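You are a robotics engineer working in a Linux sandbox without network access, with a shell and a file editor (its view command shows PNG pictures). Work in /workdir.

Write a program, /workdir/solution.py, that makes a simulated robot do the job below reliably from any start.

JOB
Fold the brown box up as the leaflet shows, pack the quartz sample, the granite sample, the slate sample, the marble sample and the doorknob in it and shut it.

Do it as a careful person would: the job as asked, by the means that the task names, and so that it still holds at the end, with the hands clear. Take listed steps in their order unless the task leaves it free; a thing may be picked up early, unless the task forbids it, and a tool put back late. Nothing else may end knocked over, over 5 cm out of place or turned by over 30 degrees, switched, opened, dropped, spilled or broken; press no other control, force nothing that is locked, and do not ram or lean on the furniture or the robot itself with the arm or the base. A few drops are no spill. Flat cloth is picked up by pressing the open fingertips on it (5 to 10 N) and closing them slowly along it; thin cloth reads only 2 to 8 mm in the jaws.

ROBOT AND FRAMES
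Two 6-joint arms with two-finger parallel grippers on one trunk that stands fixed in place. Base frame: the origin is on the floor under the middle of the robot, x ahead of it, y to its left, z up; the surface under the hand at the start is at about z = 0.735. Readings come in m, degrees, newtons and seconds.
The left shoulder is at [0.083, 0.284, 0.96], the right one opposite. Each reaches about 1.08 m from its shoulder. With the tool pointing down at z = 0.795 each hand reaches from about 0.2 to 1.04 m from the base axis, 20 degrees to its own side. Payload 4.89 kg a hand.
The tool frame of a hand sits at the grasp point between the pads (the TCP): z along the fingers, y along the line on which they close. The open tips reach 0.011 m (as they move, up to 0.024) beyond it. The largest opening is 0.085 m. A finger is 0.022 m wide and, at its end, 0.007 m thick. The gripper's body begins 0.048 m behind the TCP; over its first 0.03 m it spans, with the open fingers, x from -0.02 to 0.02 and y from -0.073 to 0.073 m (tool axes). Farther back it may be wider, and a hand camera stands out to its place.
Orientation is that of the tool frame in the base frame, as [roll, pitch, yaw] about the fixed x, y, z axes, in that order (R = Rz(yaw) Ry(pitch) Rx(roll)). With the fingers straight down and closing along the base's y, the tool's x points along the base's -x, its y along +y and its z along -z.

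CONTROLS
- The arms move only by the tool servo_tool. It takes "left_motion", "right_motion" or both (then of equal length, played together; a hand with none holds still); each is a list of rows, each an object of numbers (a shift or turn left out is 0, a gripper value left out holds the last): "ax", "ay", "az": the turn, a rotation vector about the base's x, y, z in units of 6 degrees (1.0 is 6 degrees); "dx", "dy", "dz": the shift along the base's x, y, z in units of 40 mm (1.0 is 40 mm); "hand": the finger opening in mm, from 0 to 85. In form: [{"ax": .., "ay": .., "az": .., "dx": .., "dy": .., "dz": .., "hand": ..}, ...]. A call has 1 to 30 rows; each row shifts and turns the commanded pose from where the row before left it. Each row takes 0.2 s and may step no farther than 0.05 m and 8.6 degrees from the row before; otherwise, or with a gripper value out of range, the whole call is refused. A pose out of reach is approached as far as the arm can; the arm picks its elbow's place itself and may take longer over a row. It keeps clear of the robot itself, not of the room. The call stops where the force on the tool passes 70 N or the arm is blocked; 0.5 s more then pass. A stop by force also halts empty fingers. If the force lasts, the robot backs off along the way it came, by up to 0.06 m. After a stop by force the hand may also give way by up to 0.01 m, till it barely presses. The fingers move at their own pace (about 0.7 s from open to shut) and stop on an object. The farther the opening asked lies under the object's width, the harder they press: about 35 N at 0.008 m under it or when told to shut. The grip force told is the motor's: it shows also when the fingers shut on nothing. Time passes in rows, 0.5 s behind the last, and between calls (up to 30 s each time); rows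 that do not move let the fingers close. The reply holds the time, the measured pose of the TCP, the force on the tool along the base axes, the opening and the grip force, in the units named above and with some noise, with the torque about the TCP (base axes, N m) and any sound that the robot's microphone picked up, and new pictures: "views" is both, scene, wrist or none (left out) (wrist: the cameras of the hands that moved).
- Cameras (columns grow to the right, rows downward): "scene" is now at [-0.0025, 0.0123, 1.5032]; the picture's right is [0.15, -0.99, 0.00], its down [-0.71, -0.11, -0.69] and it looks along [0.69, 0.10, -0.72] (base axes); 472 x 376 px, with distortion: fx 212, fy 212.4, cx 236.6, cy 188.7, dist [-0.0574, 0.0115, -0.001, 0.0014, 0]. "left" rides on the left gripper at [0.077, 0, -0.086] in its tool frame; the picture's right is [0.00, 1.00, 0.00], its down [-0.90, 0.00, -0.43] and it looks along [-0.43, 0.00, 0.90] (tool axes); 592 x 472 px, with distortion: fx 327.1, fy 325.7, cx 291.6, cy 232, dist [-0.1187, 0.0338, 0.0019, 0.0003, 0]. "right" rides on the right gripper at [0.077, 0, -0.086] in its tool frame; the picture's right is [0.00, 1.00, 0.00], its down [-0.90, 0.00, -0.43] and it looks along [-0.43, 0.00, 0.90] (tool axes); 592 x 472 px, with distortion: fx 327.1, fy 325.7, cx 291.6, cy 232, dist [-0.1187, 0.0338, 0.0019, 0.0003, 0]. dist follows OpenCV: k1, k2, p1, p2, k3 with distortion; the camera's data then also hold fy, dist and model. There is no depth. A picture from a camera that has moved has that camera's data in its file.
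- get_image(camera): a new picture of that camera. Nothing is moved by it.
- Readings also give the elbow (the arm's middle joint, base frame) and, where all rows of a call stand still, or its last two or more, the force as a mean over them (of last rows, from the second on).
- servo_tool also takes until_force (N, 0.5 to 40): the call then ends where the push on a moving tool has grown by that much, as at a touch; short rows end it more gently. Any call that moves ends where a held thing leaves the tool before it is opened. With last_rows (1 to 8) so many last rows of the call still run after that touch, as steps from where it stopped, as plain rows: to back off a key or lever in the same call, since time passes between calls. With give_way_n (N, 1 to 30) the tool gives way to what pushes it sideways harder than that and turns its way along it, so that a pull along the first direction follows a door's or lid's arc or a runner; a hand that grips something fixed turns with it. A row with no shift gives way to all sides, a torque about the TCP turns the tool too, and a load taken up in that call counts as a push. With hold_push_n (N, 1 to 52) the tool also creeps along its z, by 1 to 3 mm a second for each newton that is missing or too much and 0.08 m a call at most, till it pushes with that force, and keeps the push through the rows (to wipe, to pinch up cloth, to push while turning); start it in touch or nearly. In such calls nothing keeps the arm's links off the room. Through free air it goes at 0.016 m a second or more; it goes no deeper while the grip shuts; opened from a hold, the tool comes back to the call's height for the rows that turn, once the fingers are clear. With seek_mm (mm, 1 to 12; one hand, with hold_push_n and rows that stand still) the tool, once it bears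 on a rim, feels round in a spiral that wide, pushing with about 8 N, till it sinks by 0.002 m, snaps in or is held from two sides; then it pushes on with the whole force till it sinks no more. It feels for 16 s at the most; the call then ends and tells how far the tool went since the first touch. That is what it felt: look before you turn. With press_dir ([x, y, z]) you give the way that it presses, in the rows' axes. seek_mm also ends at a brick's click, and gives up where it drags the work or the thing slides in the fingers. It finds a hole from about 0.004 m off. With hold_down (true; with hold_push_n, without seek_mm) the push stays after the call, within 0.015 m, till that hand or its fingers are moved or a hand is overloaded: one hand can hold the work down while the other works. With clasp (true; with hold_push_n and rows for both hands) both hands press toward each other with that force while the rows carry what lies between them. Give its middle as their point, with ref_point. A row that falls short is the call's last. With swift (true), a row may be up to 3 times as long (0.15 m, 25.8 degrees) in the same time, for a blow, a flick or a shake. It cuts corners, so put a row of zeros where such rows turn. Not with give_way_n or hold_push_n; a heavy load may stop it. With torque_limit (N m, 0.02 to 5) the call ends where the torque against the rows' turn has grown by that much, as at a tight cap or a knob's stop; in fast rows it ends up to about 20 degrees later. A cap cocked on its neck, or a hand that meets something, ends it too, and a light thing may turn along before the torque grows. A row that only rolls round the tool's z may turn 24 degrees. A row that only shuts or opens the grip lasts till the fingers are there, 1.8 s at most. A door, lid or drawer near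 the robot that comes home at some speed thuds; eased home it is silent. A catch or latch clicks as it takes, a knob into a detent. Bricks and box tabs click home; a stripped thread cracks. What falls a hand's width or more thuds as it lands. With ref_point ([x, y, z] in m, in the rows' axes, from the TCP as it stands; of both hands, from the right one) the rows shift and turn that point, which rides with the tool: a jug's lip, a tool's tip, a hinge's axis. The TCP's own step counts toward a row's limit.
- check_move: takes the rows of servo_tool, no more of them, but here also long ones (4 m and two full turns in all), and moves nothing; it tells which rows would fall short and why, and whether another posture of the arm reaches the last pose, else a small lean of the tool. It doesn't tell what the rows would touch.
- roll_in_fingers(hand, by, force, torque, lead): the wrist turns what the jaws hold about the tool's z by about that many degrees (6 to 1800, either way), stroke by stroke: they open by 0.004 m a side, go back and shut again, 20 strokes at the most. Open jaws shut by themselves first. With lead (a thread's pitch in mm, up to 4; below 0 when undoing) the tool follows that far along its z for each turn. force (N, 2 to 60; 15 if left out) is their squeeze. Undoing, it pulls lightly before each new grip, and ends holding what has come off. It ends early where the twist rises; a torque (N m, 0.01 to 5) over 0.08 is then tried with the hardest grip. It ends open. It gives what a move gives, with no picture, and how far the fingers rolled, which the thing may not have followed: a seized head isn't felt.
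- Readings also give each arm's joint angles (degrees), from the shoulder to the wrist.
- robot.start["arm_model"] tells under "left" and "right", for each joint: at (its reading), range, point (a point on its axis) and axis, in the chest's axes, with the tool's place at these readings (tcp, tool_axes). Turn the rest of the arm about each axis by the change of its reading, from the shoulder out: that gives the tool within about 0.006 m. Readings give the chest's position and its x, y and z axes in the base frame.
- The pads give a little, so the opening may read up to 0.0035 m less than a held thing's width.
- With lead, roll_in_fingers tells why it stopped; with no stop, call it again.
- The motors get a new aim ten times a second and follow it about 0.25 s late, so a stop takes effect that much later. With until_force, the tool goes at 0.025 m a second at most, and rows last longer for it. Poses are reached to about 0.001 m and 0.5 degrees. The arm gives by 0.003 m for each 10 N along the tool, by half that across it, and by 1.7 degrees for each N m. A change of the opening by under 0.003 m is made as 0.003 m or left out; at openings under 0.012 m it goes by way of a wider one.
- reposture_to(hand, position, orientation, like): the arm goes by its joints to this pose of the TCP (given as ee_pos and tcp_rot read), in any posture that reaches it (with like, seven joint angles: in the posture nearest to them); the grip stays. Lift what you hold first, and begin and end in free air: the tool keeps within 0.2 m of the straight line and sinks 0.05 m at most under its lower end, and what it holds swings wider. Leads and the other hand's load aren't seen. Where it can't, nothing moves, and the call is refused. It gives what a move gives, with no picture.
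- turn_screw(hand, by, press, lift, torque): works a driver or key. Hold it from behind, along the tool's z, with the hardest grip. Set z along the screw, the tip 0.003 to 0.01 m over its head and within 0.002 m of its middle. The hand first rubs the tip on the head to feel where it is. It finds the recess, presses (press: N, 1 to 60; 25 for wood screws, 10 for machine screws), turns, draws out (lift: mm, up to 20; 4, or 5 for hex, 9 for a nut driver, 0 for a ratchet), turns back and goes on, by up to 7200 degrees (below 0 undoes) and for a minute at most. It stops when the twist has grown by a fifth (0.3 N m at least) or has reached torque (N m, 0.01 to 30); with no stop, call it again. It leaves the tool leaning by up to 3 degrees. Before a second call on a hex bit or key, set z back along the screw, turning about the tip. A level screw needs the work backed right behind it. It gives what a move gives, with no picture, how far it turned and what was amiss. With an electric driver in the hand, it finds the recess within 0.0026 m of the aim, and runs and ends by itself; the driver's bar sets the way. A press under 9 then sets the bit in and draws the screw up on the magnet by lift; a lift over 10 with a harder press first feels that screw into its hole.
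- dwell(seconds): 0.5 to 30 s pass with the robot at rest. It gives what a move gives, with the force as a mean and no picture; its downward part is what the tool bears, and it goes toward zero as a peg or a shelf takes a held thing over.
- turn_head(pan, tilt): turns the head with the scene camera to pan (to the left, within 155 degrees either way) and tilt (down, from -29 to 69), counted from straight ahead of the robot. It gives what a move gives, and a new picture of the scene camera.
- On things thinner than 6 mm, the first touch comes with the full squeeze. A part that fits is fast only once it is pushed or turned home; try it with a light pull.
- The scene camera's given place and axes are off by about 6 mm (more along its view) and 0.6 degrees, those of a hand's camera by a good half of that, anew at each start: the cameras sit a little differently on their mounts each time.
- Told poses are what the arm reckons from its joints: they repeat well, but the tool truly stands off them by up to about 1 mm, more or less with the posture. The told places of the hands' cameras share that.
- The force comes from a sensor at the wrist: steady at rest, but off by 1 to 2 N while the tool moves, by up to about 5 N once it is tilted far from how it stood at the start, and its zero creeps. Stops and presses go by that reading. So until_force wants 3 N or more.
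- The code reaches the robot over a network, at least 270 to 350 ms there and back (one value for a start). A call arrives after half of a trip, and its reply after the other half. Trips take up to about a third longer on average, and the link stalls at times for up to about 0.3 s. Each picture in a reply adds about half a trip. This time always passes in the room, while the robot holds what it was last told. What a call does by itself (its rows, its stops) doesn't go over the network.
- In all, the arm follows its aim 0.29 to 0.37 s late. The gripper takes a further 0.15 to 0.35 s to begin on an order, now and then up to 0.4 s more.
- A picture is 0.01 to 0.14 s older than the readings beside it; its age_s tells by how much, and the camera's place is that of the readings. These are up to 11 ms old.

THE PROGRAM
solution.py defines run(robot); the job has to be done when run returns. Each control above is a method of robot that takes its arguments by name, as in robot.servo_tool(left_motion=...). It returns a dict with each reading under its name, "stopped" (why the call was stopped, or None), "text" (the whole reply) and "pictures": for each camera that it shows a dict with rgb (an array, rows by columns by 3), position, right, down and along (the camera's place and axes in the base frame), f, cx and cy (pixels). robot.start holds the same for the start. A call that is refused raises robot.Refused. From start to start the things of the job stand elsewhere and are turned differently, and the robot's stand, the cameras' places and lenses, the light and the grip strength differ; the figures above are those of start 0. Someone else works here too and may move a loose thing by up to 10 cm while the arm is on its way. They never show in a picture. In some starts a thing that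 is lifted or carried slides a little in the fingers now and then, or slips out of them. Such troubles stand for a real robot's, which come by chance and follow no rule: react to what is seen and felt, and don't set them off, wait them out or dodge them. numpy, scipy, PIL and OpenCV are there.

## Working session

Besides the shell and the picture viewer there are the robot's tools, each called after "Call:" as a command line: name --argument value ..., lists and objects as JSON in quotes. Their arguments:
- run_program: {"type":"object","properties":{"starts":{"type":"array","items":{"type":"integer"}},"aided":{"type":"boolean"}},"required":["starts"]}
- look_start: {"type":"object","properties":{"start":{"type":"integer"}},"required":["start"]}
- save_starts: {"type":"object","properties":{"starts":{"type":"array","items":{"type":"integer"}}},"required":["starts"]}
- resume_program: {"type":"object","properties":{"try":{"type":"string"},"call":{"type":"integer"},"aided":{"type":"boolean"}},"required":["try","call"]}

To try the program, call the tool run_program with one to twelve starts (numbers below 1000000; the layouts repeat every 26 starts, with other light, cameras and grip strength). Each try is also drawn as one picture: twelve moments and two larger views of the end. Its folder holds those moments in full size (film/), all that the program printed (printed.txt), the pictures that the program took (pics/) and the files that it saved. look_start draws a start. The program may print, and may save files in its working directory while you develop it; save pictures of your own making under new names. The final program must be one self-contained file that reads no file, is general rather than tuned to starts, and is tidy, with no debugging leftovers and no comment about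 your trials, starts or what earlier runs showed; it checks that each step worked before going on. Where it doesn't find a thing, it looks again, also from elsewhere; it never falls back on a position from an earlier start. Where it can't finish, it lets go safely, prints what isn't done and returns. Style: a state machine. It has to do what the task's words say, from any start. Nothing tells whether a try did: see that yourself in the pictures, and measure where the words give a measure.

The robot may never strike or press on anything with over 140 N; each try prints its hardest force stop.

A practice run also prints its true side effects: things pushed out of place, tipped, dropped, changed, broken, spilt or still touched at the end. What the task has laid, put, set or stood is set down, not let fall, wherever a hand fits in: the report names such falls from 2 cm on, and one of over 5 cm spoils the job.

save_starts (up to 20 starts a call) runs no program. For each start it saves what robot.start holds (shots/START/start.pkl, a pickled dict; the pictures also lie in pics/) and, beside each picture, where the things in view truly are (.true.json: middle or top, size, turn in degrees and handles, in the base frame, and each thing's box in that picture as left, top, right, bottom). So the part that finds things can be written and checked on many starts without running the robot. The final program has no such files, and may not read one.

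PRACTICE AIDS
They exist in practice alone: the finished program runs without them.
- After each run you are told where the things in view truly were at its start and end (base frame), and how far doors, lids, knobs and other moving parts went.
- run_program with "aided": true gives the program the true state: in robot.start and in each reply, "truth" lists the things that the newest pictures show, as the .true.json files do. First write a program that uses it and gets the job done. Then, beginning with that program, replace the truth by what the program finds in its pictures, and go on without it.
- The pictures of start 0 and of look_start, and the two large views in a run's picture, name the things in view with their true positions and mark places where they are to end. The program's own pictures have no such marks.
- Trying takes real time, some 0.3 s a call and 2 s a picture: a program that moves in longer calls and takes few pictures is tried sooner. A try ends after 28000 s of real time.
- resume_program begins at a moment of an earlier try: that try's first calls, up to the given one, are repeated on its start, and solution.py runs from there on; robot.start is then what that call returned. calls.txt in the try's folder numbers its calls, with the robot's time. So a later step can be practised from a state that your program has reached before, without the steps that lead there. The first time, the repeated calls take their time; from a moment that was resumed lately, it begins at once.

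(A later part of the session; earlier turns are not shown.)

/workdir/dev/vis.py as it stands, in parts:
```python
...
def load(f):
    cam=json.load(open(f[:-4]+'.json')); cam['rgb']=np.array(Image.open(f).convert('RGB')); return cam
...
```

View /workdir/runs/054_start268/film.png

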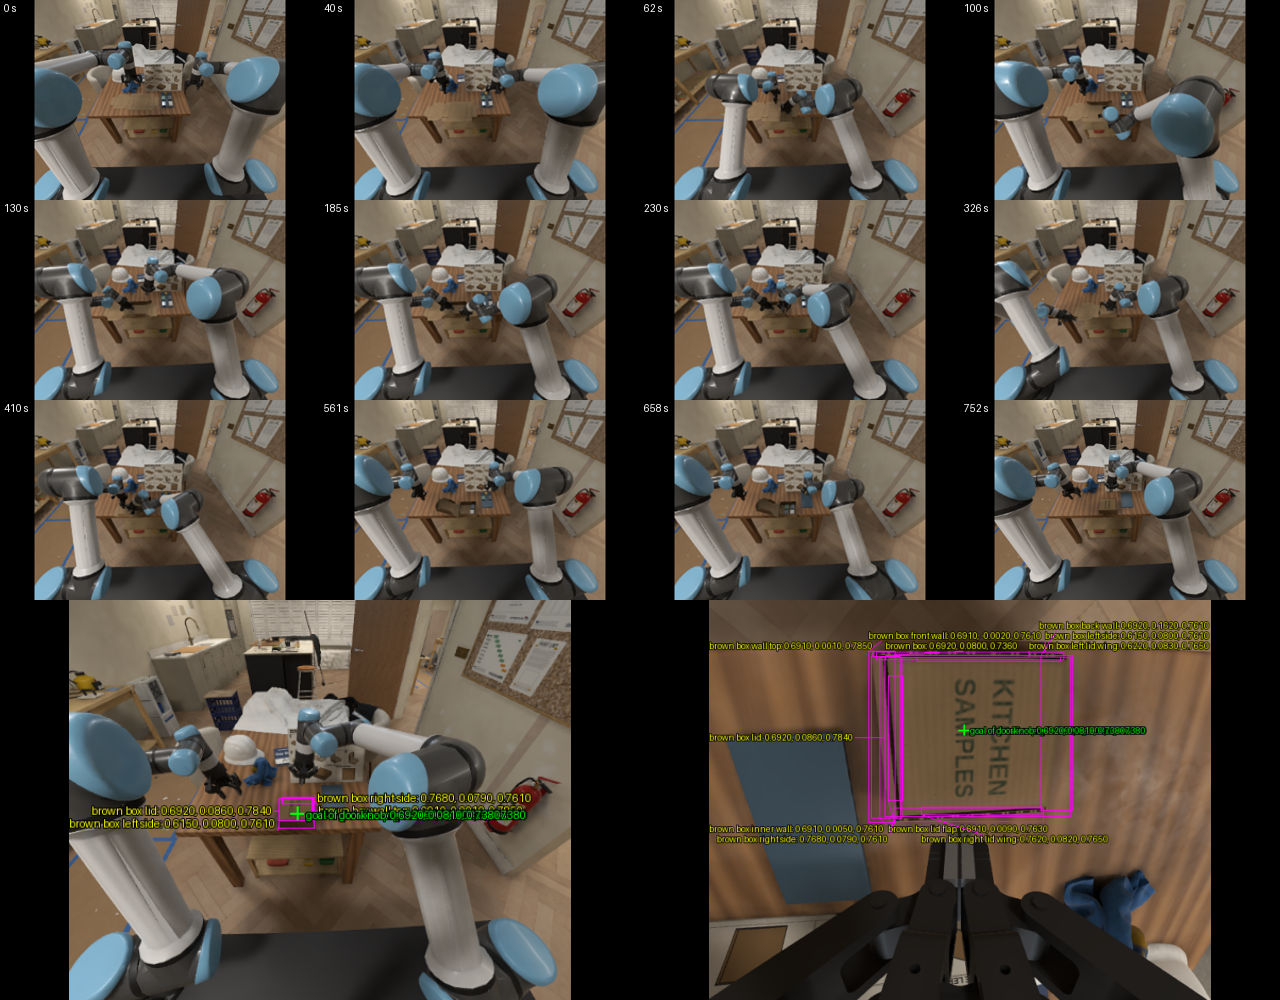

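```bash
cd /workdir && for d in runs/054_*; do echo $d $(stat -c '%y' $d/solution.py | cut -c12-19) $(ls -tr $d/pics/* | head -1 | xargs stat -c '%y' | cut -c12-19) $(stat -c '%y' $d/film.png | cut -c12-19); done; ls runs/054_start260/pics | tail -12; tail -30 runs/054_start260/calls.txt | cut -c1-150; cmp solution.py runs/054_start260/solution.py && echo same
```

```text
runs/054_start260 03:28:06 00:00:00 00:00:00
runs/054_start261 03:28:05 00:00:00 00:00:00
runs/054_start262 03:28:06 00:00:00 00:00:00
runs/054_start263 03:28:05 00:00:00 00:00:00
runs/054_start264 03:28:53 00:00:00 00:00:00
runs/054_start265 03:28:29 00:00:00 00:00:00
runs/054_start266 03:28:57 00:00:00 00:00:00
runs/054_start267 03:28:28 00:00:00 00:00:00
runs/054_start268 03:28:50 00:00:00 00:00:00
runs/054_start269 03:28:29 00:00:00 00:00:00
runs/054_start270 03:28:59 00:00:00 00:00:00
runs/054_start271 03:28:28 00:00:00 00:00:00
271_right.json
271_right.png
273_right.json
273_right.png
283_right.json
283_right.png
290_right.json
290_right.png
308_right.json
308_right.png
314_right.json
314_right.png
238 578.5 s get_image
239 582.8 s servo_tool
240 586.6 s servo_tool
241 593.5 s servo_tool
242 595.2 s servo_tool
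243 598.8 s servo_tool
244 600.1 s servo_tool
245 600.4 s get_image
246 604.0 s servo_tool
247 608.0 s servo_tool
248 611.9 s servo_tool
249 613.7 s servo_tool
250 615.6 s servo_tool
251 617.5 s servo_tool
252 619.5 s servo_tool
253 621.4 s servo_tool
254 623.3 s servo_tool
255 625.2 s servo_tool
256 627.7 s servo_tool
257 629.2 s servo_tool
258 631.4 s servo_tool
259 633.3 s servo_tool
260 635.2 s servo_tool
261 637.0 s servo_tool
262 637.3 s get_image
263 643.1 s servo_tool
264 645.6 s servo_tool
265 647.1 s servo_tool
266 649.1 s servo_tool
267 649.4 s get_image
same
```

```bash
cd /workdir && cat > dev/last_open.py <<'EOF'
import sys,glob,json,numpy as np,cv2
from PIL import Image
tiles=[]
for d in sorted(glob.glob(f'/workdir/runs/{sys.argv[1]}_*')):
    groups=[]
    for f in sorted(glob.glob(d+'/pics/*.json')):
        p=np.array(json.load(open(f))['position'])
        if not groups or np.linalg.norm(groups[-1][0]-p)>0.0004 : groups.append((p,f))
    if 'shut.' not in open(d+'/printed.txt').read(): continue
    im=np.array(Image.open(groups[-4][1][:-5]+'.png').convert('RGB'))[0:290,120:470].copy()
    im=np.clip(im*(150/np.percentile(im,90)),0,255).astype(np.uint8)
    cv2.putText(im,d.split('start')[1],(4,18),0,0.6,(255,255,0),2); tiles.append(im)
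while len(tiles)%4: tiles.append(tiles[0]*0)
Image.fromarray(np.vstack([np.hstack(tiles[i:i+4]) for i in range(0,len(tiles),4)])).save('/workdir/dev/t.png')
EOF
python3 dev/last_open.py 054; ls -la --time-style=full-iso runs | tail -5
```

```text
drwxr-xr-x   4 agent agent 4096 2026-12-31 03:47:07.792146564 +0000 054_start267
drwxr-xr-x   4 agent agent 4096 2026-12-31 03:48:04.932149296 +0000 054_start268
drwxr-xr-x   4 agent agent 4096 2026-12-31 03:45:42.192142472 +0000 054_start269
drwxr-xr-x   4 agent agent 4096 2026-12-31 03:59:26.532181880 +0000 054_start270
drwxr-xr-x   4 agent agent 4096 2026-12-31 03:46:58.372146114 +0000 054_start271
```

View /workdir/dev/t.png

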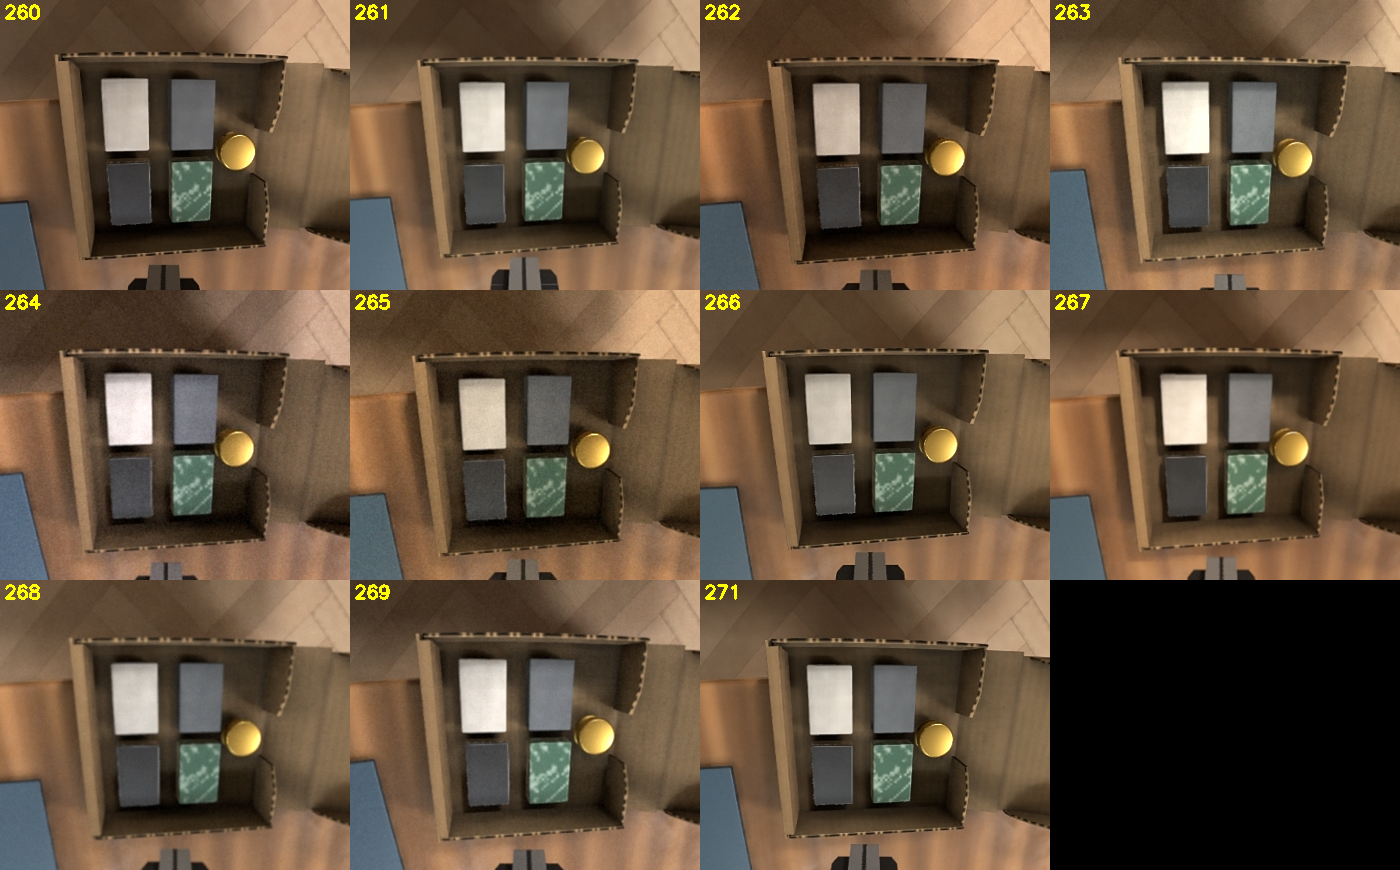

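Call:
run_program --starts '[272,273,274,275,276,277,278,279,280,281,282,283]'

```text
start 272: the program ran to its end; ended at 746 s after 314 calls; force stops 0; side effects: none; picture: runs/055_start272/film.png
truly, at the start (base frame, m): brown box middle [0.737, 0.175, 0.736], turned 16.0 degrees; quartz sample middle [0.652, -0.204, 0.753], turned -83.0 degrees; brown box inside top [0.736, 0.176, 0.738], turned 16.0 degrees; granite sample middle [0.644, -0.136, 0.753], turned -83.0 degrees; slate sample middle [0.738, -0.194, 0.753], turned -83.0 degrees; marble sample middle [0.73, -0.127, 0.753], turned -83.0 degrees; doorknob middle [0.809, -0.152, 0.754], turned -83.0 degrees; brown box left back ear middle [0.611, 0.249, 0.736], turned to 0.0 degrees (shut 90.0, open 0.0); brown box left side middle [0.64, 0.147, 0.736], turned to -0.0 degrees (shut 90.0, open 0.0); brown box back wall middle [0.708, 0.276, 0.736], turned to -0.0 degrees (shut 90.0, open 0.0); brown box left lid wing middle [0.592, 0.351, 0.736], turned to 0.0 degrees (shut 90.0, open 0.0); brown box lid middle [0.68, 0.373, 0.736], turned to 0.0 degrees (shut 90.0, open 0.0); brown box left front ear middle [0.669, 0.044, 0.736], turned to -0.0 degrees (shut 90.0, open 0.0); brown box right back ear middle [0.805, 0.303, 0.736], turned to 0.0 degrees (shut 90.0, open 0.0); brown box front wall middle [0.765, 0.073, 0.736], turned to -0.0 degrees (shut 90.0, open 0.0); brown box right side middle [0.833, 0.202, 0.736], turned to -0.0 degrees (shut 90.0, open 0.0)
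truly, at the end (base frame, m): brown box middle [0.643, 0.027, 0.736], turned -1.0 degrees; brown box inside top [0.643, 0.029, 0.738], turned -1.0 degrees; slate sample middle [0.609, 0.043, 0.748], turned -91.0 degrees; marble sample middle [0.676, 0.041, 0.748], turned -92.0 degrees; doorknob middle [0.644, 0.08, 0.749], turned 6.0 degrees; brown box lid middle [0.643, 0.033, 0.783], turned to 91.8 degrees (shut 90.0, open 0.0); brown box wall top middle [0.641, -0.051, 0.785], turned to 82.4 degrees (shut 90.0, open 0.0); brown box lid flap middle [0.641, -0.044, 0.763], turned to 88.2 degrees (shut 90.0, open 0.0); brown box inner wall middle [0.641, -0.048, 0.762], turned to 96.7 degrees (shut 90.0, open 0.0); brown box right lid wing middle [0.712, 0.029, 0.765], turned to 97.2 degrees (shut 90.0, open 0.0); brown box front wall middle [0.641, -0.055, 0.761], turned to 89.4 degrees (shut 90.0, open 0.0); brown box right side middle [0.719, 0.026, 0.761], turned to 90.5 degrees (shut 90.0, open 0.0); brown box left front ear middle [0.594, -0.05, 0.761], turned to 89.6 degrees (shut 90.0, open 0.0); brown box left lid wing middle [0.573, 0.031, 0.765], turned to 98.2 degrees (shut 90.0, open 0.0); brown box left side middle [0.566, 0.029, 0.761], turned to 89.2 degrees (shut 90.0, open 0.0); brown box back wall middle [0.644, 0.109, 0.761], turned to 89.0 degrees (shut 90.0, open 0.0)
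truly, parts that move: brown box left back ear turns from 90 (shut) to 0 (open) degrees: 0 at the start, -54.3 to 172 on the way, 89.5 at the end; brown box left side turns from 90 (shut) to 0 (open) degrees: -0 at the start, -0 to 153.3 on the way, 89.2 at the end; brown box back wall turns from 90 (shut) to 0 (open) degrees: -0 at the start, -0.1 to 90.6 on the way, 89 at the end; brown box left lid wing turns from 90 (shut) to 0 (open) degrees: 0 at the start, 0 to 172 on the way, 98.2 at the end; brown box lid turns from 90 (shut) to 0 (open) degrees: 0 at the start, -1 to 91.8 on the way, 91.8 at the end; brown box left front ear turns from 90 (shut) to 0 (open) degrees: -0 at the start, -54.4 to 153.3 on the way, 89.6 at the end; brown box right back ear turns from 90 (shut) to 0 (open) degrees: 0 at the start, -62.1 to 171.7 on the way, 90 at the end; brown box front wall turns from 90 (shut) to 0 (open) degrees: -0 at the start, -0 to 90.8 on the way, 89.4 at the end
The box is folded, packed and shut.

start 273: the program ran to its end; ended at 712 s after 306 calls; force stops 0; side effects: none; picture: runs/055_start273/film.png
truly, at the start (base frame, m): brown box middle [0.831, 0.189, 0.736], turned 16.0 degrees; quartz sample middle [0.77, -0.191, 0.753], turned -90.0 degrees; brown box inside top [0.83, 0.191, 0.738], turned 16.0 degrees; granite sample middle [0.77, -0.123, 0.753], turned -90.0 degrees; slate sample middle [0.856, -0.191, 0.753], turned -90.0 degrees; marble sample middle [0.856, -0.123, 0.753], turned -90.0 degrees; doorknob middle [0.932, -0.157, 0.754], turned -90.0 degrees; brown box left lid wing middle [0.686, 0.365, 0.736], turned to 0.0 degrees (shut 90.0, open 0.0); brown box left back ear middle [0.705, 0.262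, 0.736], turned to 0.0 degrees (shut 90.0, open 0.0); brown box lid middle [0.773, 0.387, 0.736], turned to 0.0 degrees (shut 90.0, open 0.0); brown box left side middle [0.734, 0.161, 0.736], turned to -0.0 degrees (shut 90.0, open 0.0); brown box back wall middle [0.801, 0.291, 0.736], turned to -0.0 degrees (shut 90.0, open 0.0); brown box lid flap middle [0.747, 0.479, 0.736], turned to 0.0 degrees (shut 90.0, open 0.0); blue swatch board middle [0.85, -0.157, 0.739], turned -90.0 degrees; brown box right lid wing middle [0.859, 0.415, 0.736], turned to 0.0 degrees (shut 90.0, open 0.0); brown box right back ear middle [0.898, 0.318, 0.736], turned to 0.0 degrees (shut 90.0, open 0.0)
truly, at the end (base frame, m): brown box middle [0.741, 0.033, 0.736], turned 0.0 degrees; brown box inside top [0.741, 0.035, 0.738], turned 0.0 degrees; slate sample middle [0.708, 0.048, 0.748], turned -89.0 degrees; marble sample middle [0.774, 0.049, 0.748], turned -89.0 degrees; doorknob middle [0.742, 0.086, 0.749], turned 1.0 degrees; brown box wall top middle [0.742, -0.046, 0.785], turned to 84.6 degrees (shut 90.0, open 0.0); brown box lid middle [0.741, 0.039, 0.783], turned to 91.9 degrees (shut 90.0, open 0.0); brown box lid flap middle [0.742, -0.038, 0.763], turned to 88.1 degrees (shut 90.0, open 0.0); brown box inner wall middle [0.742, -0.042, 0.761], turned to 94.5 degrees (shut 90.0, open 0.0); brown box front wall middle [0.742, -0.049, 0.761], turned to 89.4 degrees (shut 90.0, open 0.0); brown box right lid wing middle [0.811, 0.036, 0.765], turned to 96.9 degrees (shut 90.0, open 0.0); brown box right front ear middle [0.789, -0.045, 0.761], turned to 89.6 degrees (shut 90.0, open 0.0); brown box right side middle [0.818, 0.033, 0.761], turned to 89.3 degrees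 (shut 90.0, open 0.0); brown box left lid wing middle [0.672, 0.036, 0.765], turned to 98.5 degrees (shut 90.0, open 0.0); brown box left side middle [0.665, 0.033, 0.761], turned to 90.3 degrees (shut 90.0, open 0.0); brown box back wall middle [0.741, 0.115, 0.761], turned to 89.0 degrees (shut 90.0, open 0.0)
truly, parts that move: brown box left lid wing turns from 90 (shut) to 0 (open) degrees: 0 at the start, 0 to 172 on the way, 98.5 at the end; brown box left back ear turns from 90 (shut) to 0 (open) degrees: 0 at the start, -55.7 to 172 on the way, 90 at the end; brown box lid turns from 90 (shut) to 0 (open) degrees: 0 at the start, -1 to 91.9 on the way, 91.9 at the end; brown box left side turns from 90 (shut) to 0 (open) degrees: -0 at the start, -0 to 153.8 on the way, 90.3 at the end; brown box back wall turns from 90 (shut) to 0 (open) degrees: -0 at the start, -0.1 to 90.6 on the way, 89 at the end; brown box lid flap turns from 90 (shut) to 0 (open) degrees: 0 at the start, 0 to 120.2 on the way, 88.1 at the end; brown box right lid wing turns from 90 (shut) to 0 (open) degrees: 0 at the start, 0 to 170.8 on the way, 96.9 at the end; brown box right back ear turns from 90 (shut) to 0 (open) degrees: 0 at the start, -60 to 172 on the way, 89.5 at the end
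The box is folded, packed and shut.

start 274: the program ran to its end; ended at 671 s after 279 calls; force stops 0; side effects: none; picture: runs/055_start274/film.png
truly, at the start (base frame, m): brown box middle [0.827, 0.178, 0.736], turned -8.0 degrees; quartz sample middle [0.813, -0.15, 0.753], turned -90.0 degrees; brown box inside top [0.827, 0.179, 0.738], turned -8.0 degrees; granite sample middle [0.813, -0.082, 0.753], turned -90.0 degrees; slate sample middle [0.899, -0.15, 0.753], turned -90.0 degrees; marble sample middle [0.899, -0.082, 0.753], turned -90.0 degrees; doorknob middle [0.975, -0.117, 0.754], turned -90.0 degrees; brown box left side middle [0.727, 0.191, 0.736], turned to -0.0 degrees (shut 90.0, open 0.0); brown box left front ear middle [0.713, 0.084, 0.736], turned to -0.0 degrees (shut 90.0, open 0.0); brown box left back ear middle [0.741, 0.295, 0.736], turned to 0.0 degrees (shut 90.0, open 0.0); brown box front wall middle [0.813, 0.073, 0.736], turned to -0.0 degrees (shut 90.0, open 0.0)
truly, at the end (base frame, m): brown box middle [0.792, 0.073, 0.736], turned -1.0 degrees; brown box inside top [0.792, 0.075, 0.738], turned -1.0 degrees; slate sample middle [0.758, 0.088, 0.748], turned -91.0 degrees; marble sample middle [0.825, 0.087, 0.748], turned -91.0 degrees; doorknob middle [0.793, 0.128, 0.749], turned -1.0 degrees; brown box wall top middle [0.791, -0.005, 0.785], turned to 79.6 degrees (shut 90.0, open 0.0); brown box lid middle [0.792, 0.079, 0.783], turned to 91.5 degrees (shut 90.0, open 0.0); brown box lid flap middle [0.791, 0.002, 0.762], turned to 88.6 degrees (shut 90.0, open 0.0); brown box inner wall middle [0.791, -0.001, 0.762], turned to 99.4 degrees (shut 90.0, open 0.0); brown box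 front wall middle [0.791, -0.009, 0.761], turned to 89.5 degrees (shut 90.0, open 0.0); brown box right front ear middle [0.838, -0.006, 0.761], turned to 89.6 degrees (shut 90.0, open 0.0); brown box right lid wing middle [0.863, 0.075, 0.765], turned to 93.4 degrees (shut 90.0, open 0.0); brown box right side middle [0.869, 0.072, 0.761], turned to 89.3 degrees (shut 90.0, open 0.0); brown box left front ear middle [0.743, -0.005, 0.761], turned to 89.6 degrees (shut 90.0, open 0.0); brown box left lid wing middle [0.722, 0.077, 0.765], turned to 98.4 degrees (shut 90.0, open 0.0); brown box left side middle [0.715, 0.074, 0.761], turned to 89.3 degrees (shut 90.0, open 0.0)
truly, parts that move: brown box left side turns from 90 (shut) to 0 (open) degrees: -0 at the start, -0 to 152.4 on the way, 89.3 at the end; brown box left front ear turns from 90 (shut) to 0 (open) degrees: -0 at the start, -51 to 151.7 on the way, 89.6 at the end; brown box left back ear turns from 90 (shut) to 0 (open) degrees: 0 at the start, -51 to 172 on the way, 89.5 at the end; brown box front wall turns from 90 (shut) to 0 (open) degrees: -0 at the start, -0 to 91.2 on the way, 89.5 at the end; brown box inner wall turns from 90 (shut) to 0 (open) degrees: 0 at the start, 0 to 119.2 on the way, 99.4 at the end; brown box wall top turns from 90 (shut) to 0 (open) degrees: -0 at the start, -0 to 81.6 on the way, 79.6 at the end; brown box right front ear turns from 90 (shut) to 0 (open) degrees: -0 at the start, -56.3 to 155.4 on the way, 89.6 at the end; brown box right side turns from 90 (shut) to 0 (open) degrees: -0 at the start, -0 to 154.1 on the way, 89.3 at the end
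The box is folded, packed and shut.

start 275: the program ran to its end; ended at 738 s after 305 calls; force stops 0; side effects: none; picture: runs/055_start275/film.png
truly, at the start (base frame, m): brown box middle [0.793, 0.068, 0.736], turned 8.0 degrees; quartz sample middle [0.734, -0.252, 0.753], turned -85.0 degrees; brown box inside top [0.792, 0.07, 0.738], turned 8.0 degrees; granite sample middle [0.728, -0.184, 0.753], turned -85.0 degrees; slate sample middle [0.82, -0.244, 0.753], turned -85.0 degrees; marble sample middle [0.814, -0.176, 0.753], turned -85.0 degrees; doorknob middle [0.893, -0.204, 0.754], turned -85.0 degrees; brown box left back ear middle [0.679, 0.159, 0.736], turned to 0.0 degrees (shut 90.0, open 0.0); brown box left side middle [0.693, 0.055, 0.736], turned to -0.0 degrees (shut 90.0, open 0.0); brown box left lid wing middle [0.674, 0.264, 0.736], turned to 0.0 degrees (shut 90.0, open 0.0); brown box back wall middle [0.778, 0.173, 0.736], turned to -0.0 degrees (shut 90.0, open 0.0); brown box left front ear middle [0.708, -0.052, 0.736], turned to -0.0 degrees (shut 90.0, open 0.0); brown box lid middle [0.764, 0.273, 0.736], turned to 0.0 degrees (shut 90.0, open 0.0); blue swatch board middle [0.811, -0.211, 0.739], turned -85.0 degrees
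truly, at the end (base frame, m): brown box middle [0.742, -0.02, 0.736], turned 0.0 degrees; brown box inside top [0.742, -0.018, 0.738], turned 0.0 degrees; marble sample middle [0.774, -0.005, 0.748], turned -90.0 degrees; doorknob middle [0.741, 0.034, 0.749], turned 6.0 degrees; brown box wall top middle [0.742, -0.098, 0.785], turned to 83.3 degrees (shut 90.0, open 0.0); brown box lid middle [0.742, -0.013, 0.783], turned to 93.3 degrees (shut 90.0, open 0.0); brown box lid flap middle [0.742, -0.09, 0.763], turned to 86.4 degrees (shut 90.0, open 0.0); brown box inner wall middle [0.742, -0.094, 0.762], turned to 95.8 degrees (shut 90.0, open 0.0); brown box front wall middle [0.742, -0.101, 0.761], turned to 89.4 degrees (shut 90.0, open 0.0); brown box right lid wing middle [0.811, -0.015, 0.765], turned to 97.2 degrees (shut 90.0, open 0.0); brown box right side middle [0.818, -0.02, 0.761], turned to 89.9 degrees (shut 90.0, open 0.0); brown box left front ear middle [0.694, -0.098, 0.761], turned to 89.6 degrees (shut 90.0, open 0.0); brown box left lid wing middle [0.672, -0.016, 0.765], turned to 98.4 degrees (shut 90.0, open 0.0); brown box left side middle [0.665, -0.02, 0.761], turned to 89.3 degrees (shut 90.0, open 0.0); brown box right back ear middle [0.791, 0.059, 0.76], turned to 89.4 degrees (shut 90.0, open 0.0); brown box back wall middle [0.742, 0.063, 0.761], turned to 87.5 degrees (shut 90.0, open 0.0)
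truly, parts that move: brown box left back ear turns from 90 (shut) to 0 (open) degrees: 0 at the start, -59.1 to 172 on the way, 89.5 at the end; brown box left side turns from 90 (shut) to 0 (open) degrees: -0 at the start, -0 to 154.8 on the way, 89.3 at the end; brown box left lid wing turns from 90 (shut) to 0 (open) degrees: 0 at the start, 0 to 172 on the way, 98.4 at the end; brown box back wall turns from 90 (shut) to 0 (open) degrees: -0 at the start, -0.1 to 90.5 on the way, 87.5 at the end; brown box left front ear turns from 90 (shut) to 0 (open) degrees: -0 at the start, -59.1 to 154.2 on the way, 89.6 at the end; brown box lid turns from 90 (shut) to 0 (open) degrees: 0 at the start, -1 to 93.3 on the way, 93.3 at the end; brown box inner wall turns from 90 (shut) to 0 (open) degrees: 0 at the start, 0 to 108.5 on the way, 95.8 at the end; brown box wall top turns from 90 (shut) to 0 (open) degrees: -0 at the start, -0 to 98.1 on the way, 83.3 at the end
The box is folded, packed and shut.

start 276: the program ran to its end; ended at 683 s after 327 calls; force stops 0; side effects: none; picture: runs/055_start276/film.png
truly, at the start (base frame, m): brown box middle [0.775, 0.124, 0.736], turned -14.0 degrees; quartz sample middle [0.77, -0.191, 0.753], turned -90.0 degrees; brown box inside top [0.775, 0.125, 0.738], turned -14.0 degrees; granite sample middle [0.77, -0.123, 0.753], turned -90.0 degrees; slate sample middle [0.856, -0.191, 0.753], turned -90.0 degrees; marble sample middle [0.856, -0.123, 0.753], turned -90.0 degrees; doorknob middle [0.932, -0.157, 0.754], turned -90.0 degrees; brown box left side middle [0.677, 0.148, 0.736], turned to -0.0 degrees (shut 90.0, open 0.0); brown box left back ear middle [0.702, 0.25, 0.736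], turned to 0.0 degrees (shut 90.0, open 0.0); brown box left front ear middle [0.651, 0.043, 0.736], turned to -0.0 degrees (shut 90.0, open 0.0); brown box back wall middle [0.8, 0.226, 0.736], turned to -0.0 degrees (shut 90.0, open 0.0); brown box front wall middle [0.749, 0.021, 0.736], turned to -0.0 degrees (shut 90.0, open 0.0); brown box left lid wing middle [0.737, 0.348, 0.736], turned to 0.0 degrees (shut 90.0, open 0.0); brown box wall top middle [0.743, -0.006, 0.736], turned to -0.0 degrees (shut 90.0, open 0.0); brown box inner wall middle [0.736, -0.032, 0.736], turned to 0.0 degrees (shut 90.0, open 0.0); brown box lid middle [0.824, 0.324, 0.736], turned to 0.0 degrees (shut 90.0, open 0.0)
truly, at the end (base frame, m): brown box middle [0.742, 0.031, 0.736], turned -1.0 degrees; brown box inside top [0.743, 0.033, 0.738], turned -1.0 degrees; slate sample middle [0.709, 0.049, 0.748], turned -92.0 degrees; marble sample middle [0.776, 0.046, 0.748], turned -92.0 degrees; doorknob middle [0.744, 0.087, 0.749], turned -1.0 degrees; brown box lid middle [0.743, 0.037, 0.784], turned to 91.0 degrees (shut 90.0, open 0.0); brown box wall top middle [0.741, -0.047, 0.785], turned to 84.0 degrees (shut 90.0, open 0.0); brown box lid flap middle [0.741, -0.04, 0.764], turned to 89.0 degrees (shut 90.0, open 0.0); brown box inner wall middle [0.741, -0.043, 0.762], turned to 95.1 degrees (shut 90.0, open 0.0); brown box front wall middle [0.741, -0.05, 0.761], turned to 89.4 degrees (shut 90.0, open 0.0); brown box right lid wing middle [0.813, 0.032, 0.765], turned to 95.6 degrees (shut 90.0, open 0.0); brown box right side middle [0.819, 0.03, 0.761], turned to 90.4 degrees (shut 90.0, open 0.0); brown box left front ear middle [0.693, -0.046, 0.761],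 turned to 89.6 degrees (shut 90.0, open 0.0); brown box left lid wing middle [0.673, 0.035, 0.766], turned to 98.5 degrees (shut 90.0, open 0.0); brown box left side middle [0.666, 0.033, 0.761], turned to 89.2 degrees (shut 90.0, open 0.0); brown box back wall middle [0.744, 0.113, 0.761], turned to 89.4 degrees (shut 90.0, open 0.0)
truly, parts that move: brown box left side turns from 90 (shut) to 0 (open) degrees: -0 at the start, -0 to 153.2 on the way, 89.2 at the end; brown box left back ear turns from 90 (shut) to 0 (open) degrees: 0 at the start, -53.6 to 172 on the way, 89.5 at the end; brown box left front ear turns from 90 (shut) to 0 (open) degrees: -0 at the start, -53.7 to 155.5 on the way, 89.6 at the end; brown box back wall turns from 90 (shut) to 0 (open) degrees: -0 at the start, -0.3 to 90.5 on the way, 89.4 at the end; brown box front wall turns from 90 (shut) to 0 (open) degrees: -0 at the start, -0 to 90.9 on the way, 89.4 at the end; brown box left lid wing turns from 90 (shut) to 0 (open) degrees: 0 at the start, 0 to 172 on the way, 98.5 at the end; brown box wall top turns from 90 (shut) to 0 (open) degrees: -0 at the start, -0 to 97.9 on the way, 84 at the end; brown box inner wall turns from 90 (shut) to 0 (open) degrees: 0 at the start, 0 to 108.5 on the way, 95.1 at the end
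The box is folded, packed and shut.

start 277: the program ran to its end; ended at 873 s after 404 calls; force stops 0; side effects: none; picture: runs/055_start277/film.png
truly, at the start (base frame, m): brown box middle [0.777, 0.189, 0.738], turned -19.0 degrees; quartz sample middle [0.718, -0.161, 0.753], turned -86.0 degrees; brown box inside top [0.778, 0.191, 0.739], turned -19.0 degrees; granite sample middle [0.713, -0.093, 0.753], turned -86.0 degrees; slate sample middle [0.804, -0.155, 0.753], turned -86.0 degrees; marble sample middle [0.799, -0.088, 0.753], turned -86.0 degrees; doorknob middle [0.877, -0.116, 0.754], turned -86.0 degrees; brown box left side middle [0.682, 0.222, 0.737], turned to 0.1 degrees (shut 90.0, open 0.0); brown box left back ear middle [0.717, 0.321, 0.737], turned to -0.0 degrees (shut 90.0, open 0.0); brown box left front ear middle [0.647, 0.12, 0.737], turned to 0.1 degrees (shut 90.0, open 0.0); brown box left lid wing middle [0.76, 0.417, 0.737], turned to -0.0 degrees (shut 90.0, open 0.0); brown box back wall middle [0.812, 0.289, 0.738], turned to 0.0 degrees (shut 90.0, open 0.0); brown box front wall middle [0.743, 0.089, 0.737], turned to -0.0 degrees (shut 90.0, open 0.0); brown box wall top middle [0.734, 0.063, 0.737], turned to -0.0 degrees (shut 90.0, open 0.0); brown box inner wall middle [0.725, 0.038, 0.737], turned to -0.0 degrees (shut 90.0, open 0.0); brown box lid middle [0.845, 0.384, 0.738], turned to 0.0 degrees (shut 90.0, open 0.0)
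truly, at the end (base frame, m): brown box middle [0.691, 0.069, 0.736], turned 1.0 degrees; brown box inside top [0.691, 0.07, 0.738], turned 1.0 degrees; slate sample middle [0.657, 0.083, 0.748], turned -90.0 degrees; marble sample middle [0.722, 0.085, 0.748], turned -89.0 degrees; doorknob middle [0.69, 0.123, 0.749], turned 5.0 degrees; brown box wall top middle [0.692, -0.01, 0.785], turned to 82.7 degrees (shut 90.0, open 0.0); brown box lid middle [0.691, 0.076, 0.783], turned to 93.3 degrees (shut 90.0, open 0.0); brown box lid flap middle [0.692, -0.002, 0.763], turned to 86.4 degrees (shut 90.0, open 0.0); brown box inner wall middle [0.692, -0.006, 0.762], turned to 96.3 degrees (shut 90.0, open 0.0); brown box front wall middle [0.692, -0.013, 0.761], turned to 89.4 degrees (shut 90.0, open 0.0); brown box right lid wing middle [0.761, 0.074, 0.765], turned to 97.8 degrees (shut 90.0, open 0.0); brown box right side middle [0.768, 0.07, 0.761], turned to 90.0 degrees (shut 90.0, open 0.0); brown box left front ear middle [0.645, -0.01, 0.761], turned to 89.6 degrees (shut 90.0, open 0.0); brown box left lid wing middle [0.622, 0.072, 0.765], turned to 98.4 degrees (shut 90.0, open 0.0); brown box left side middle [0.615, 0.068, 0.761], turned to 89.5 degrees (shut 90.0, open 0.0); brown box back wall middle [0.69, 0.151, 0.761], turned to 87.5 degrees (shut 90.0, open 0.0)
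truly, parts that move: brown box left side turns from 90 (shut) to 0 (open) degrees: 0.1 at the start, 0.1 to 152.3 on the way, 89.5 at the end; brown box left back ear turns from 90 (shut) to 0 (open) degrees: -0 at the start, -50.7 to 172 on the way, 89.4 at the end; brown box left front ear turns from 90 (shut) to 0 (open) degrees: 0.1 at the start, -50.8 to 155.4 on the way, 89.6 at the end; brown box left lid wing turns from 90 (shut) to 0 (open) degrees: -0 at the start, -0 to 172 on the way, 98.4 at the end; brown box back wall turns from 90 (shut) to 0 (open) degrees: 0 at the start, -0.2 to 90.6 on the way, 87.5 at the end; brown box front wall turns from 90 (shut) to 0 (open) degrees: -0 at the start, -0 to 90.8 on the way, 89.4 at the end; brown box wall top turns from 90 (shut) to 0 (open) degrees: -0 at the start, -0 to 97.5 on the way, 82.7 at the end; brown box inner wall turns from 90 (shut) to 0 (open) degrees: -0 at the start, -0 to 108.6 on the way, 96.3 at the end
The box is folded, packed and shut.

start 278: the program ran to its end; ended at 730 s after 296 calls; force stops 0; side effects: none; picture: runs/055_start278/film.png
truly, at the start (base frame, m): brown box middle [0.815, 0.201, 0.736], turned 32.0 degrees; quartz sample middle [0.742, -0.141, 0.753], turned -91.0 degrees; brown box inside top [0.814, 0.202, 0.738], turned 32.0 degrees; granite sample middle [0.742, -0.073, 0.753], turned -91.0 degrees; slate sample middle [0.828, -0.142, 0.753], turned -91.0 degrees; marble sample middle [0.828, -0.074, 0.753], turned -91.0 degrees; doorknob middle [0.904, -0.108, 0.754], turned -91.0 degrees; brown box left lid wing middle [0.627, 0.331, 0.736], turned to 0.0 degrees (shut 90.0, open 0.0); brown box left back ear middle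 [0.674, 0.237, 0.736], turned to 0.0 degrees (shut 90.0, open 0.0); brown box lid middle [0.706, 0.376, 0.736], turned to -0.0 degrees (shut 90.0, open 0.0); brown box back wall middle [0.759, 0.29, 0.736], turned to -0.0 degrees (shut 90.0, open 0.0); brown box lid flap middle [0.655, 0.457, 0.736], turned to 0.0 degrees (shut 90.0, open 0.0); brown box left side middle [0.729, 0.147, 0.736], turned to 0.0 degrees (shut 90.0, open 0.0); blue swatch board middle [0.822, -0.107, 0.739], turned -91.0 degrees; brown box right lid wing middle [0.781, 0.426, 0.736], turned to 0.0 degrees (shut 90.0, open 0.0); brown box right back ear middle [0.844, 0.343, 0.736], turned to 0.0 degrees (shut 90.0, open 0.0)
truly, at the end (base frame, m): brown box middle [0.742, 0.083, 0.736], turned -1.0 degrees; brown box inside top [0.742, 0.084, 0.738], turned -1.0 degrees; slate sample middle [0.71, 0.099, 0.748], turned -92.0 degrees; marble sample middle [0.776, 0.097, 0.748], turned -92.0 degrees; doorknob middle [0.742, 0.139, 0.749], turned 0.0 degrees; brown box lid middle [0.742, 0.088, 0.784], turned to 91.0 degrees (shut 90.0, open 0.0); brown box wall top middle [0.74, 0.004, 0.785], turned to 78.7 degrees (shut 90.0, open 0.0); brown box lid flap middle [0.74, 0.012, 0.764], turned to 89.1 degrees (shut 90.0, open 0.0); brown box inner wall middle [0.74, 0.008, 0.762], turned to 100.3 degrees (shut 90.0, open 0.0); brown box right lid wing middle [0.811, 0.084, 0.766], turned to 97.6 degrees (shut 90.0, open 0.0); brown box front wall middle [0.74, 0.001, 0.761], turned to 89.5 degrees (shut 90.0, open 0.0); brown box right front ear middle [0.788, 0.003, 0.761], turned to 89.6 degrees (shut 90.0, open 0.0); brown box right side middle [0.819, 0.081, 0.761], turned to 89.2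 degrees (shut 90.0, open 0.0); brown box left front ear middle [0.693, 0.005, 0.761], turned to 89.6 degrees (shut 90.0, open 0.0); brown box left lid wing middle [0.672, 0.086, 0.766], turned to 98.6 degrees (shut 90.0, open 0.0); brown box left side middle [0.665, 0.084, 0.761], turned to 89.3 degrees (shut 90.0, open 0.0)
truly, parts that move: brown box left lid wing turns from 90 (shut) to 0 (open) degrees: 0 at the start, 0 to 172 on the way, 98.6 at the end; brown box left back ear turns from 90 (shut) to 0 (open) degrees: 0 at the start, -28.5 to 172 on the way, 90 at the end; brown box lid turns from 90 (shut) to 0 (open) degrees: -0 at the start, -1 to 91 on the way, 91 at the end; brown box back wall turns from 90 (shut) to 0 (open) degrees: -0 at the start, -0.7 to 90.5 on the way, 89.4 at the end; brown box lid flap turns from 90 (shut) to 0 (open) degrees: 0 at the start, 0 to 123.1 on the way, 89.1 at the end; brown box left side turns from 90 (shut) to 0 (open) degrees: 0 at the start, 0 to 146.9 on the way, 89.3 at the end; brown box right lid wing turns from 90 (shut) to 0 (open) degrees: 0 at the start, 0 to 171.1 on the way, 97.6 at the end; brown box right back ear turns from 90 (shut) to 0 (open) degrees: 0 at the start, -62.7 to 169.2 on the way, 89.5 at the end
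The box is folded, packed and shut.

start 279: the program ran to its end; ended at 676 s after 288 calls; force stops 0; side effects: none; picture: runs/055_start279/film.png
truly, at the start (base frame, m): brown box middle [0.776, 0.3, 0.736], turned -1.0 degrees; quartz sample middle [0.766, -0.052, 0.753], turned -88.0 degrees; brown box inside top [0.776, 0.302, 0.738], turned -1.0 degrees; granite sample middle [0.763, 0.016, 0.753], turned -88.0 degrees; slate sample middle [0.852, -0.049, 0.753], turned -88.0 degrees; marble sample middle [0.849, 0.019, 0.753], turned -88.0 degrees; doorknob middle [0.927, -0.013, 0.754], turned -88.0 degrees; brown box left side middle [0.675, 0.301, 0.736], turned to -0.0 degrees (shut 90.0, open 0.0); brown box left front ear middle [0.674, 0.194, 0.736], turned to -0.0 degrees (shut 90.0, open 0.0); brown box left back ear middle [0.677, 0.407, 0.736], turned to 0.0 degrees (shut 90.0, open 0.0); brown box front wall middle [0.775, 0.194, 0.736], turned to -0.0 degrees (shut 90.0, open 0.0); brown box wall top middle [0.774, 0.167, 0.736], turned to -0.0 degrees (shut 90.0, open 0.0); brown box inner wall middle [0.774, 0.14, 0.736], turned to 0.0 degrees (shut 90.0, open 0.0); brown box back wall middle [0.777, 0.406, 0.736], turned to -0.0 degrees (shut 90.0, open 0.0); brown box left lid wing middle [0.688, 0.511, 0.736], turned to 0.0 degrees (shut 90.0, open 0.0); brown box right side middle [0.877, 0.299, 0.736], turned to -0.0 degrees (shut 90.0, open 0.0)
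truly, at the end (base frame, m): brown box middle [0.739, 0.172, 0.736], turned -1.0 degrees; brown box inside top [0.739, 0.174, 0.738], turned -1.0 degrees; slate sample middle [0.706, 0.188, 0.748], turned -91.0 degrees; marble sample middle [0.772, 0.187, 0.748], turned -91.0 degrees; doorknob middle [0.739, 0.228, 0.749], turned 2.0 degrees; brown box wall top middle [0.738, 0.094, 0.785], turned to 78.5 degrees (shut 90.0, open 0.0); brown box lid middle [0.739, 0.177, 0.783], turned to 91.1 degrees (shut 90.0, open 0.0); brown box lid flap middle [0.738, 0.101, 0.762], turned to 89.0 degrees (shut 90.0, open 0.0); brown box inner wall middle [0.738, 0.097, 0.762], turned to 100.5 degrees (shut 90.0, open 0.0); brown box front wall middle [0.738, 0.09, 0.761], turned to 89.5 degrees (shut 90.0, open 0.0); brown box right lid wing middle [0.809, 0.174, 0.765], turned to 95.1 degrees (shut 90.0, open 0.0); brown box right front ear middle [0.785, 0.093, 0.761], turned to 89.6 degrees (shut 90.0, open 0.0); brown box right side middle [0.816, 0.171, 0.761], turned to 89.2 degrees (shut 90.0, open 0.0); brown box left front ear middle [0.69, 0.094, 0.761], turned to 89.6 degrees (shut 90.0, open 0.0); brown box left lid wing middle [0.67, 0.175, 0.765], turned to 98.5 degrees (shut 90.0, open 0.0); brown box left side middle [0.662, 0.173, 0.761], turned to 89.2 degrees (shut 90.0, open 0.0)
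truly, parts that move: brown box left side turns from 90 (shut) to 0 (open) degrees: -0 at the start, -0 to 148.4 on the way, 89.2 at the end; brown box left front ear turns from 90 (shut) to 0 (open) degrees: -0 at the start, -35.5 to 156.4 on the way, 89.6 at the end; brown box left back ear turns from 90 (shut) to 0 (open) degrees: 0 at the start, -35.4 to 172 on the way, 89.6 at the end; brown box front wall turns from 90 (shut) to 0 (open) degrees: -0 at the start, -0 to 91.1 on the way, 89.5 at the end; brown box wall top turns from 90 (shut) to 0 (open) degrees: -0 at the start, -0 to 80.3 on the way, 78.5 at the end; brown box inner wall turns from 90 (shut) to 0 (open) degrees: 0 at the start, 0 to 116.6 on the way, 100.5 at the end; brown box back wall turns from 90 (shut) to 0 (open) degrees: -0 at the start, -0.1 to 90.5 on the way, 89.8 at the end; brown box left lid wing turns from 90 (shut) to 0 (open) degrees: 0 at the start, 0 to 172 on the way, 98.5 at the end
The box is folded, packed and shut.

start 280: the program ran to its end; ended at 651 s after 268 calls; force stops 0; side effects: none; picture: runs/055_start280/film.png
truly, at the start (base frame, m): brown box middle [0.786, 0.23, 0.736], turned -5.0 degrees; quartz sample middle [0.755, -0.157, 0.753], turned -88.0 degrees; brown box inside top [0.786, 0.231, 0.738], turned -5.0 degrees; granite sample middle [0.752, -0.089, 0.753], turned -88.0 degrees; slate sample middle [0.841, -0.154, 0.753], turned -88.0 degrees; marble sample middle [0.838, -0.086, 0.753], turned -88.0 degrees; doorknob middle [0.915, -0.117, 0.754], turned -88.0 degrees; brown box left side middle [0.686, 0.239, 0.736], turned to -0.0 degrees (shut 90.0, open 0.0); brown box left front ear middle [0.676,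 0.132, 0.736], turned to -0.0 degrees (shut 90.0, open 0.0); brown box left back ear middle [0.695, 0.344, 0.736], turned to 0.0 degrees (shut 90.0, open 0.0); brown box front wall middle [0.776, 0.124, 0.736], turned to -0.0 degrees (shut 90.0, open 0.0); brown box wall top middle [0.774, 0.097, 0.736], turned to -0.0 degrees (shut 90.0, open 0.0); brown box inner wall middle [0.771, 0.07, 0.736], turned to 0.0 degrees (shut 90.0, open 0.0); brown box back wall middle [0.796, 0.335, 0.736], turned to -0.0 degrees (shut 90.0, open 0.0); brown box left lid wing middle [0.715, 0.446, 0.736], turned to 0.0 degrees (shut 90.0, open 0.0); brown box right side middle [0.886, 0.22, 0.736], turned to -0.0 degrees (shut 90.0, open 0.0)
truly, at the end (base frame, m): brown box middle [0.74, 0.068, 0.736], turned -1.0 degrees; brown box inside top [0.74, 0.069, 0.738], turned -1.0 degrees; slate sample middle [0.707, 0.083, 0.748], turned -91.0 degrees; marble sample middle [0.773, 0.081, 0.748], turned -91.0 degrees; doorknob middle [0.741, 0.121, 0.749], turned 3.0 degrees; brown box wall top middle [0.738, -0.011, 0.785], turned to 83.3 degrees (shut 90.0, open 0.0); brown box lid middle [0.74, 0.075, 0.783], turned to 93.6 degrees (shut 90.0, open 0.0); brown box lid flap middle [0.739, -0.003, 0.762], turned to 86.1 degrees (shut 90.0, open 0.0); brown box inner wall middle [0.739, -0.007, 0.762], turned to 95.7 degrees (shut 90.0, open 0.0); brown box front wall middle [0.738, -0.014, 0.761], turned to 89.4 degrees (shut 90.0, open 0.0); brown box right lid wing middle [0.81, 0.071, 0.765], turned to 95.3 degrees (shut 90.0, open 0.0); brown box right side middle [0.816, 0.066, 0.761], turned to 89.8 degrees (shut 90.0, open 0.0); brown box left front ear middle [0.691,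 -0.01, 0.761], turned to 89.6 degrees (shut 90.0, open 0.0); brown box left lid wing middle [0.67, 0.073, 0.765], turned to 98.3 degrees (shut 90.0, open 0.0); brown box left side middle [0.663, 0.069, 0.761], turned to 89.7 degrees (shut 90.0, open 0.0); brown box right back ear middle [0.791, 0.145, 0.761], turned to 89.4 degrees (shut 90.0, open 0.0)
truly, parts that move: brown box left side turns from 90 (shut) to 0 (open) degrees: -0 at the start, -0 to 151.1 on the way, 89.7 at the end; brown box left front ear turns from 90 (shut) to 0 (open) degrees: -0 at the start, -46.2 to 153.7 on the way, 89.6 at the end; brown box left back ear turns from 90 (shut) to 0 (open) degrees: 0 at the start, -46.1 to 172 on the way, 89.4 at the end; brown box front wall turns from 90 (shut) to 0 (open) degrees: -0 at the start, -0 to 91 on the way, 89.4 at the end; brown box wall top turns from 90 (shut) to 0 (open) degrees: -0 at the start, -0 to 96.9 on the way, 83.3 at the end; brown box inner wall turns from 90 (shut) to 0 (open) degrees: 0 at the start, 0 to 108.6 on the way, 95.7 at the end; brown box back wall turns from 90 (shut) to 0 (open) degrees: -0 at the start, -0.1 to 90.5 on the way, 87.5 at the end; brown box left lid wing turns from 90 (shut) to 0 (open) degrees: 0 at the start, 0 to 172 on the way, 98.3 at the end
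The box is folded, packed and shut.

start 281: the program ran to its end; ended at 671 s after 310 calls; force stops 0; side effects: none; picture: runs/055_start281/film.png
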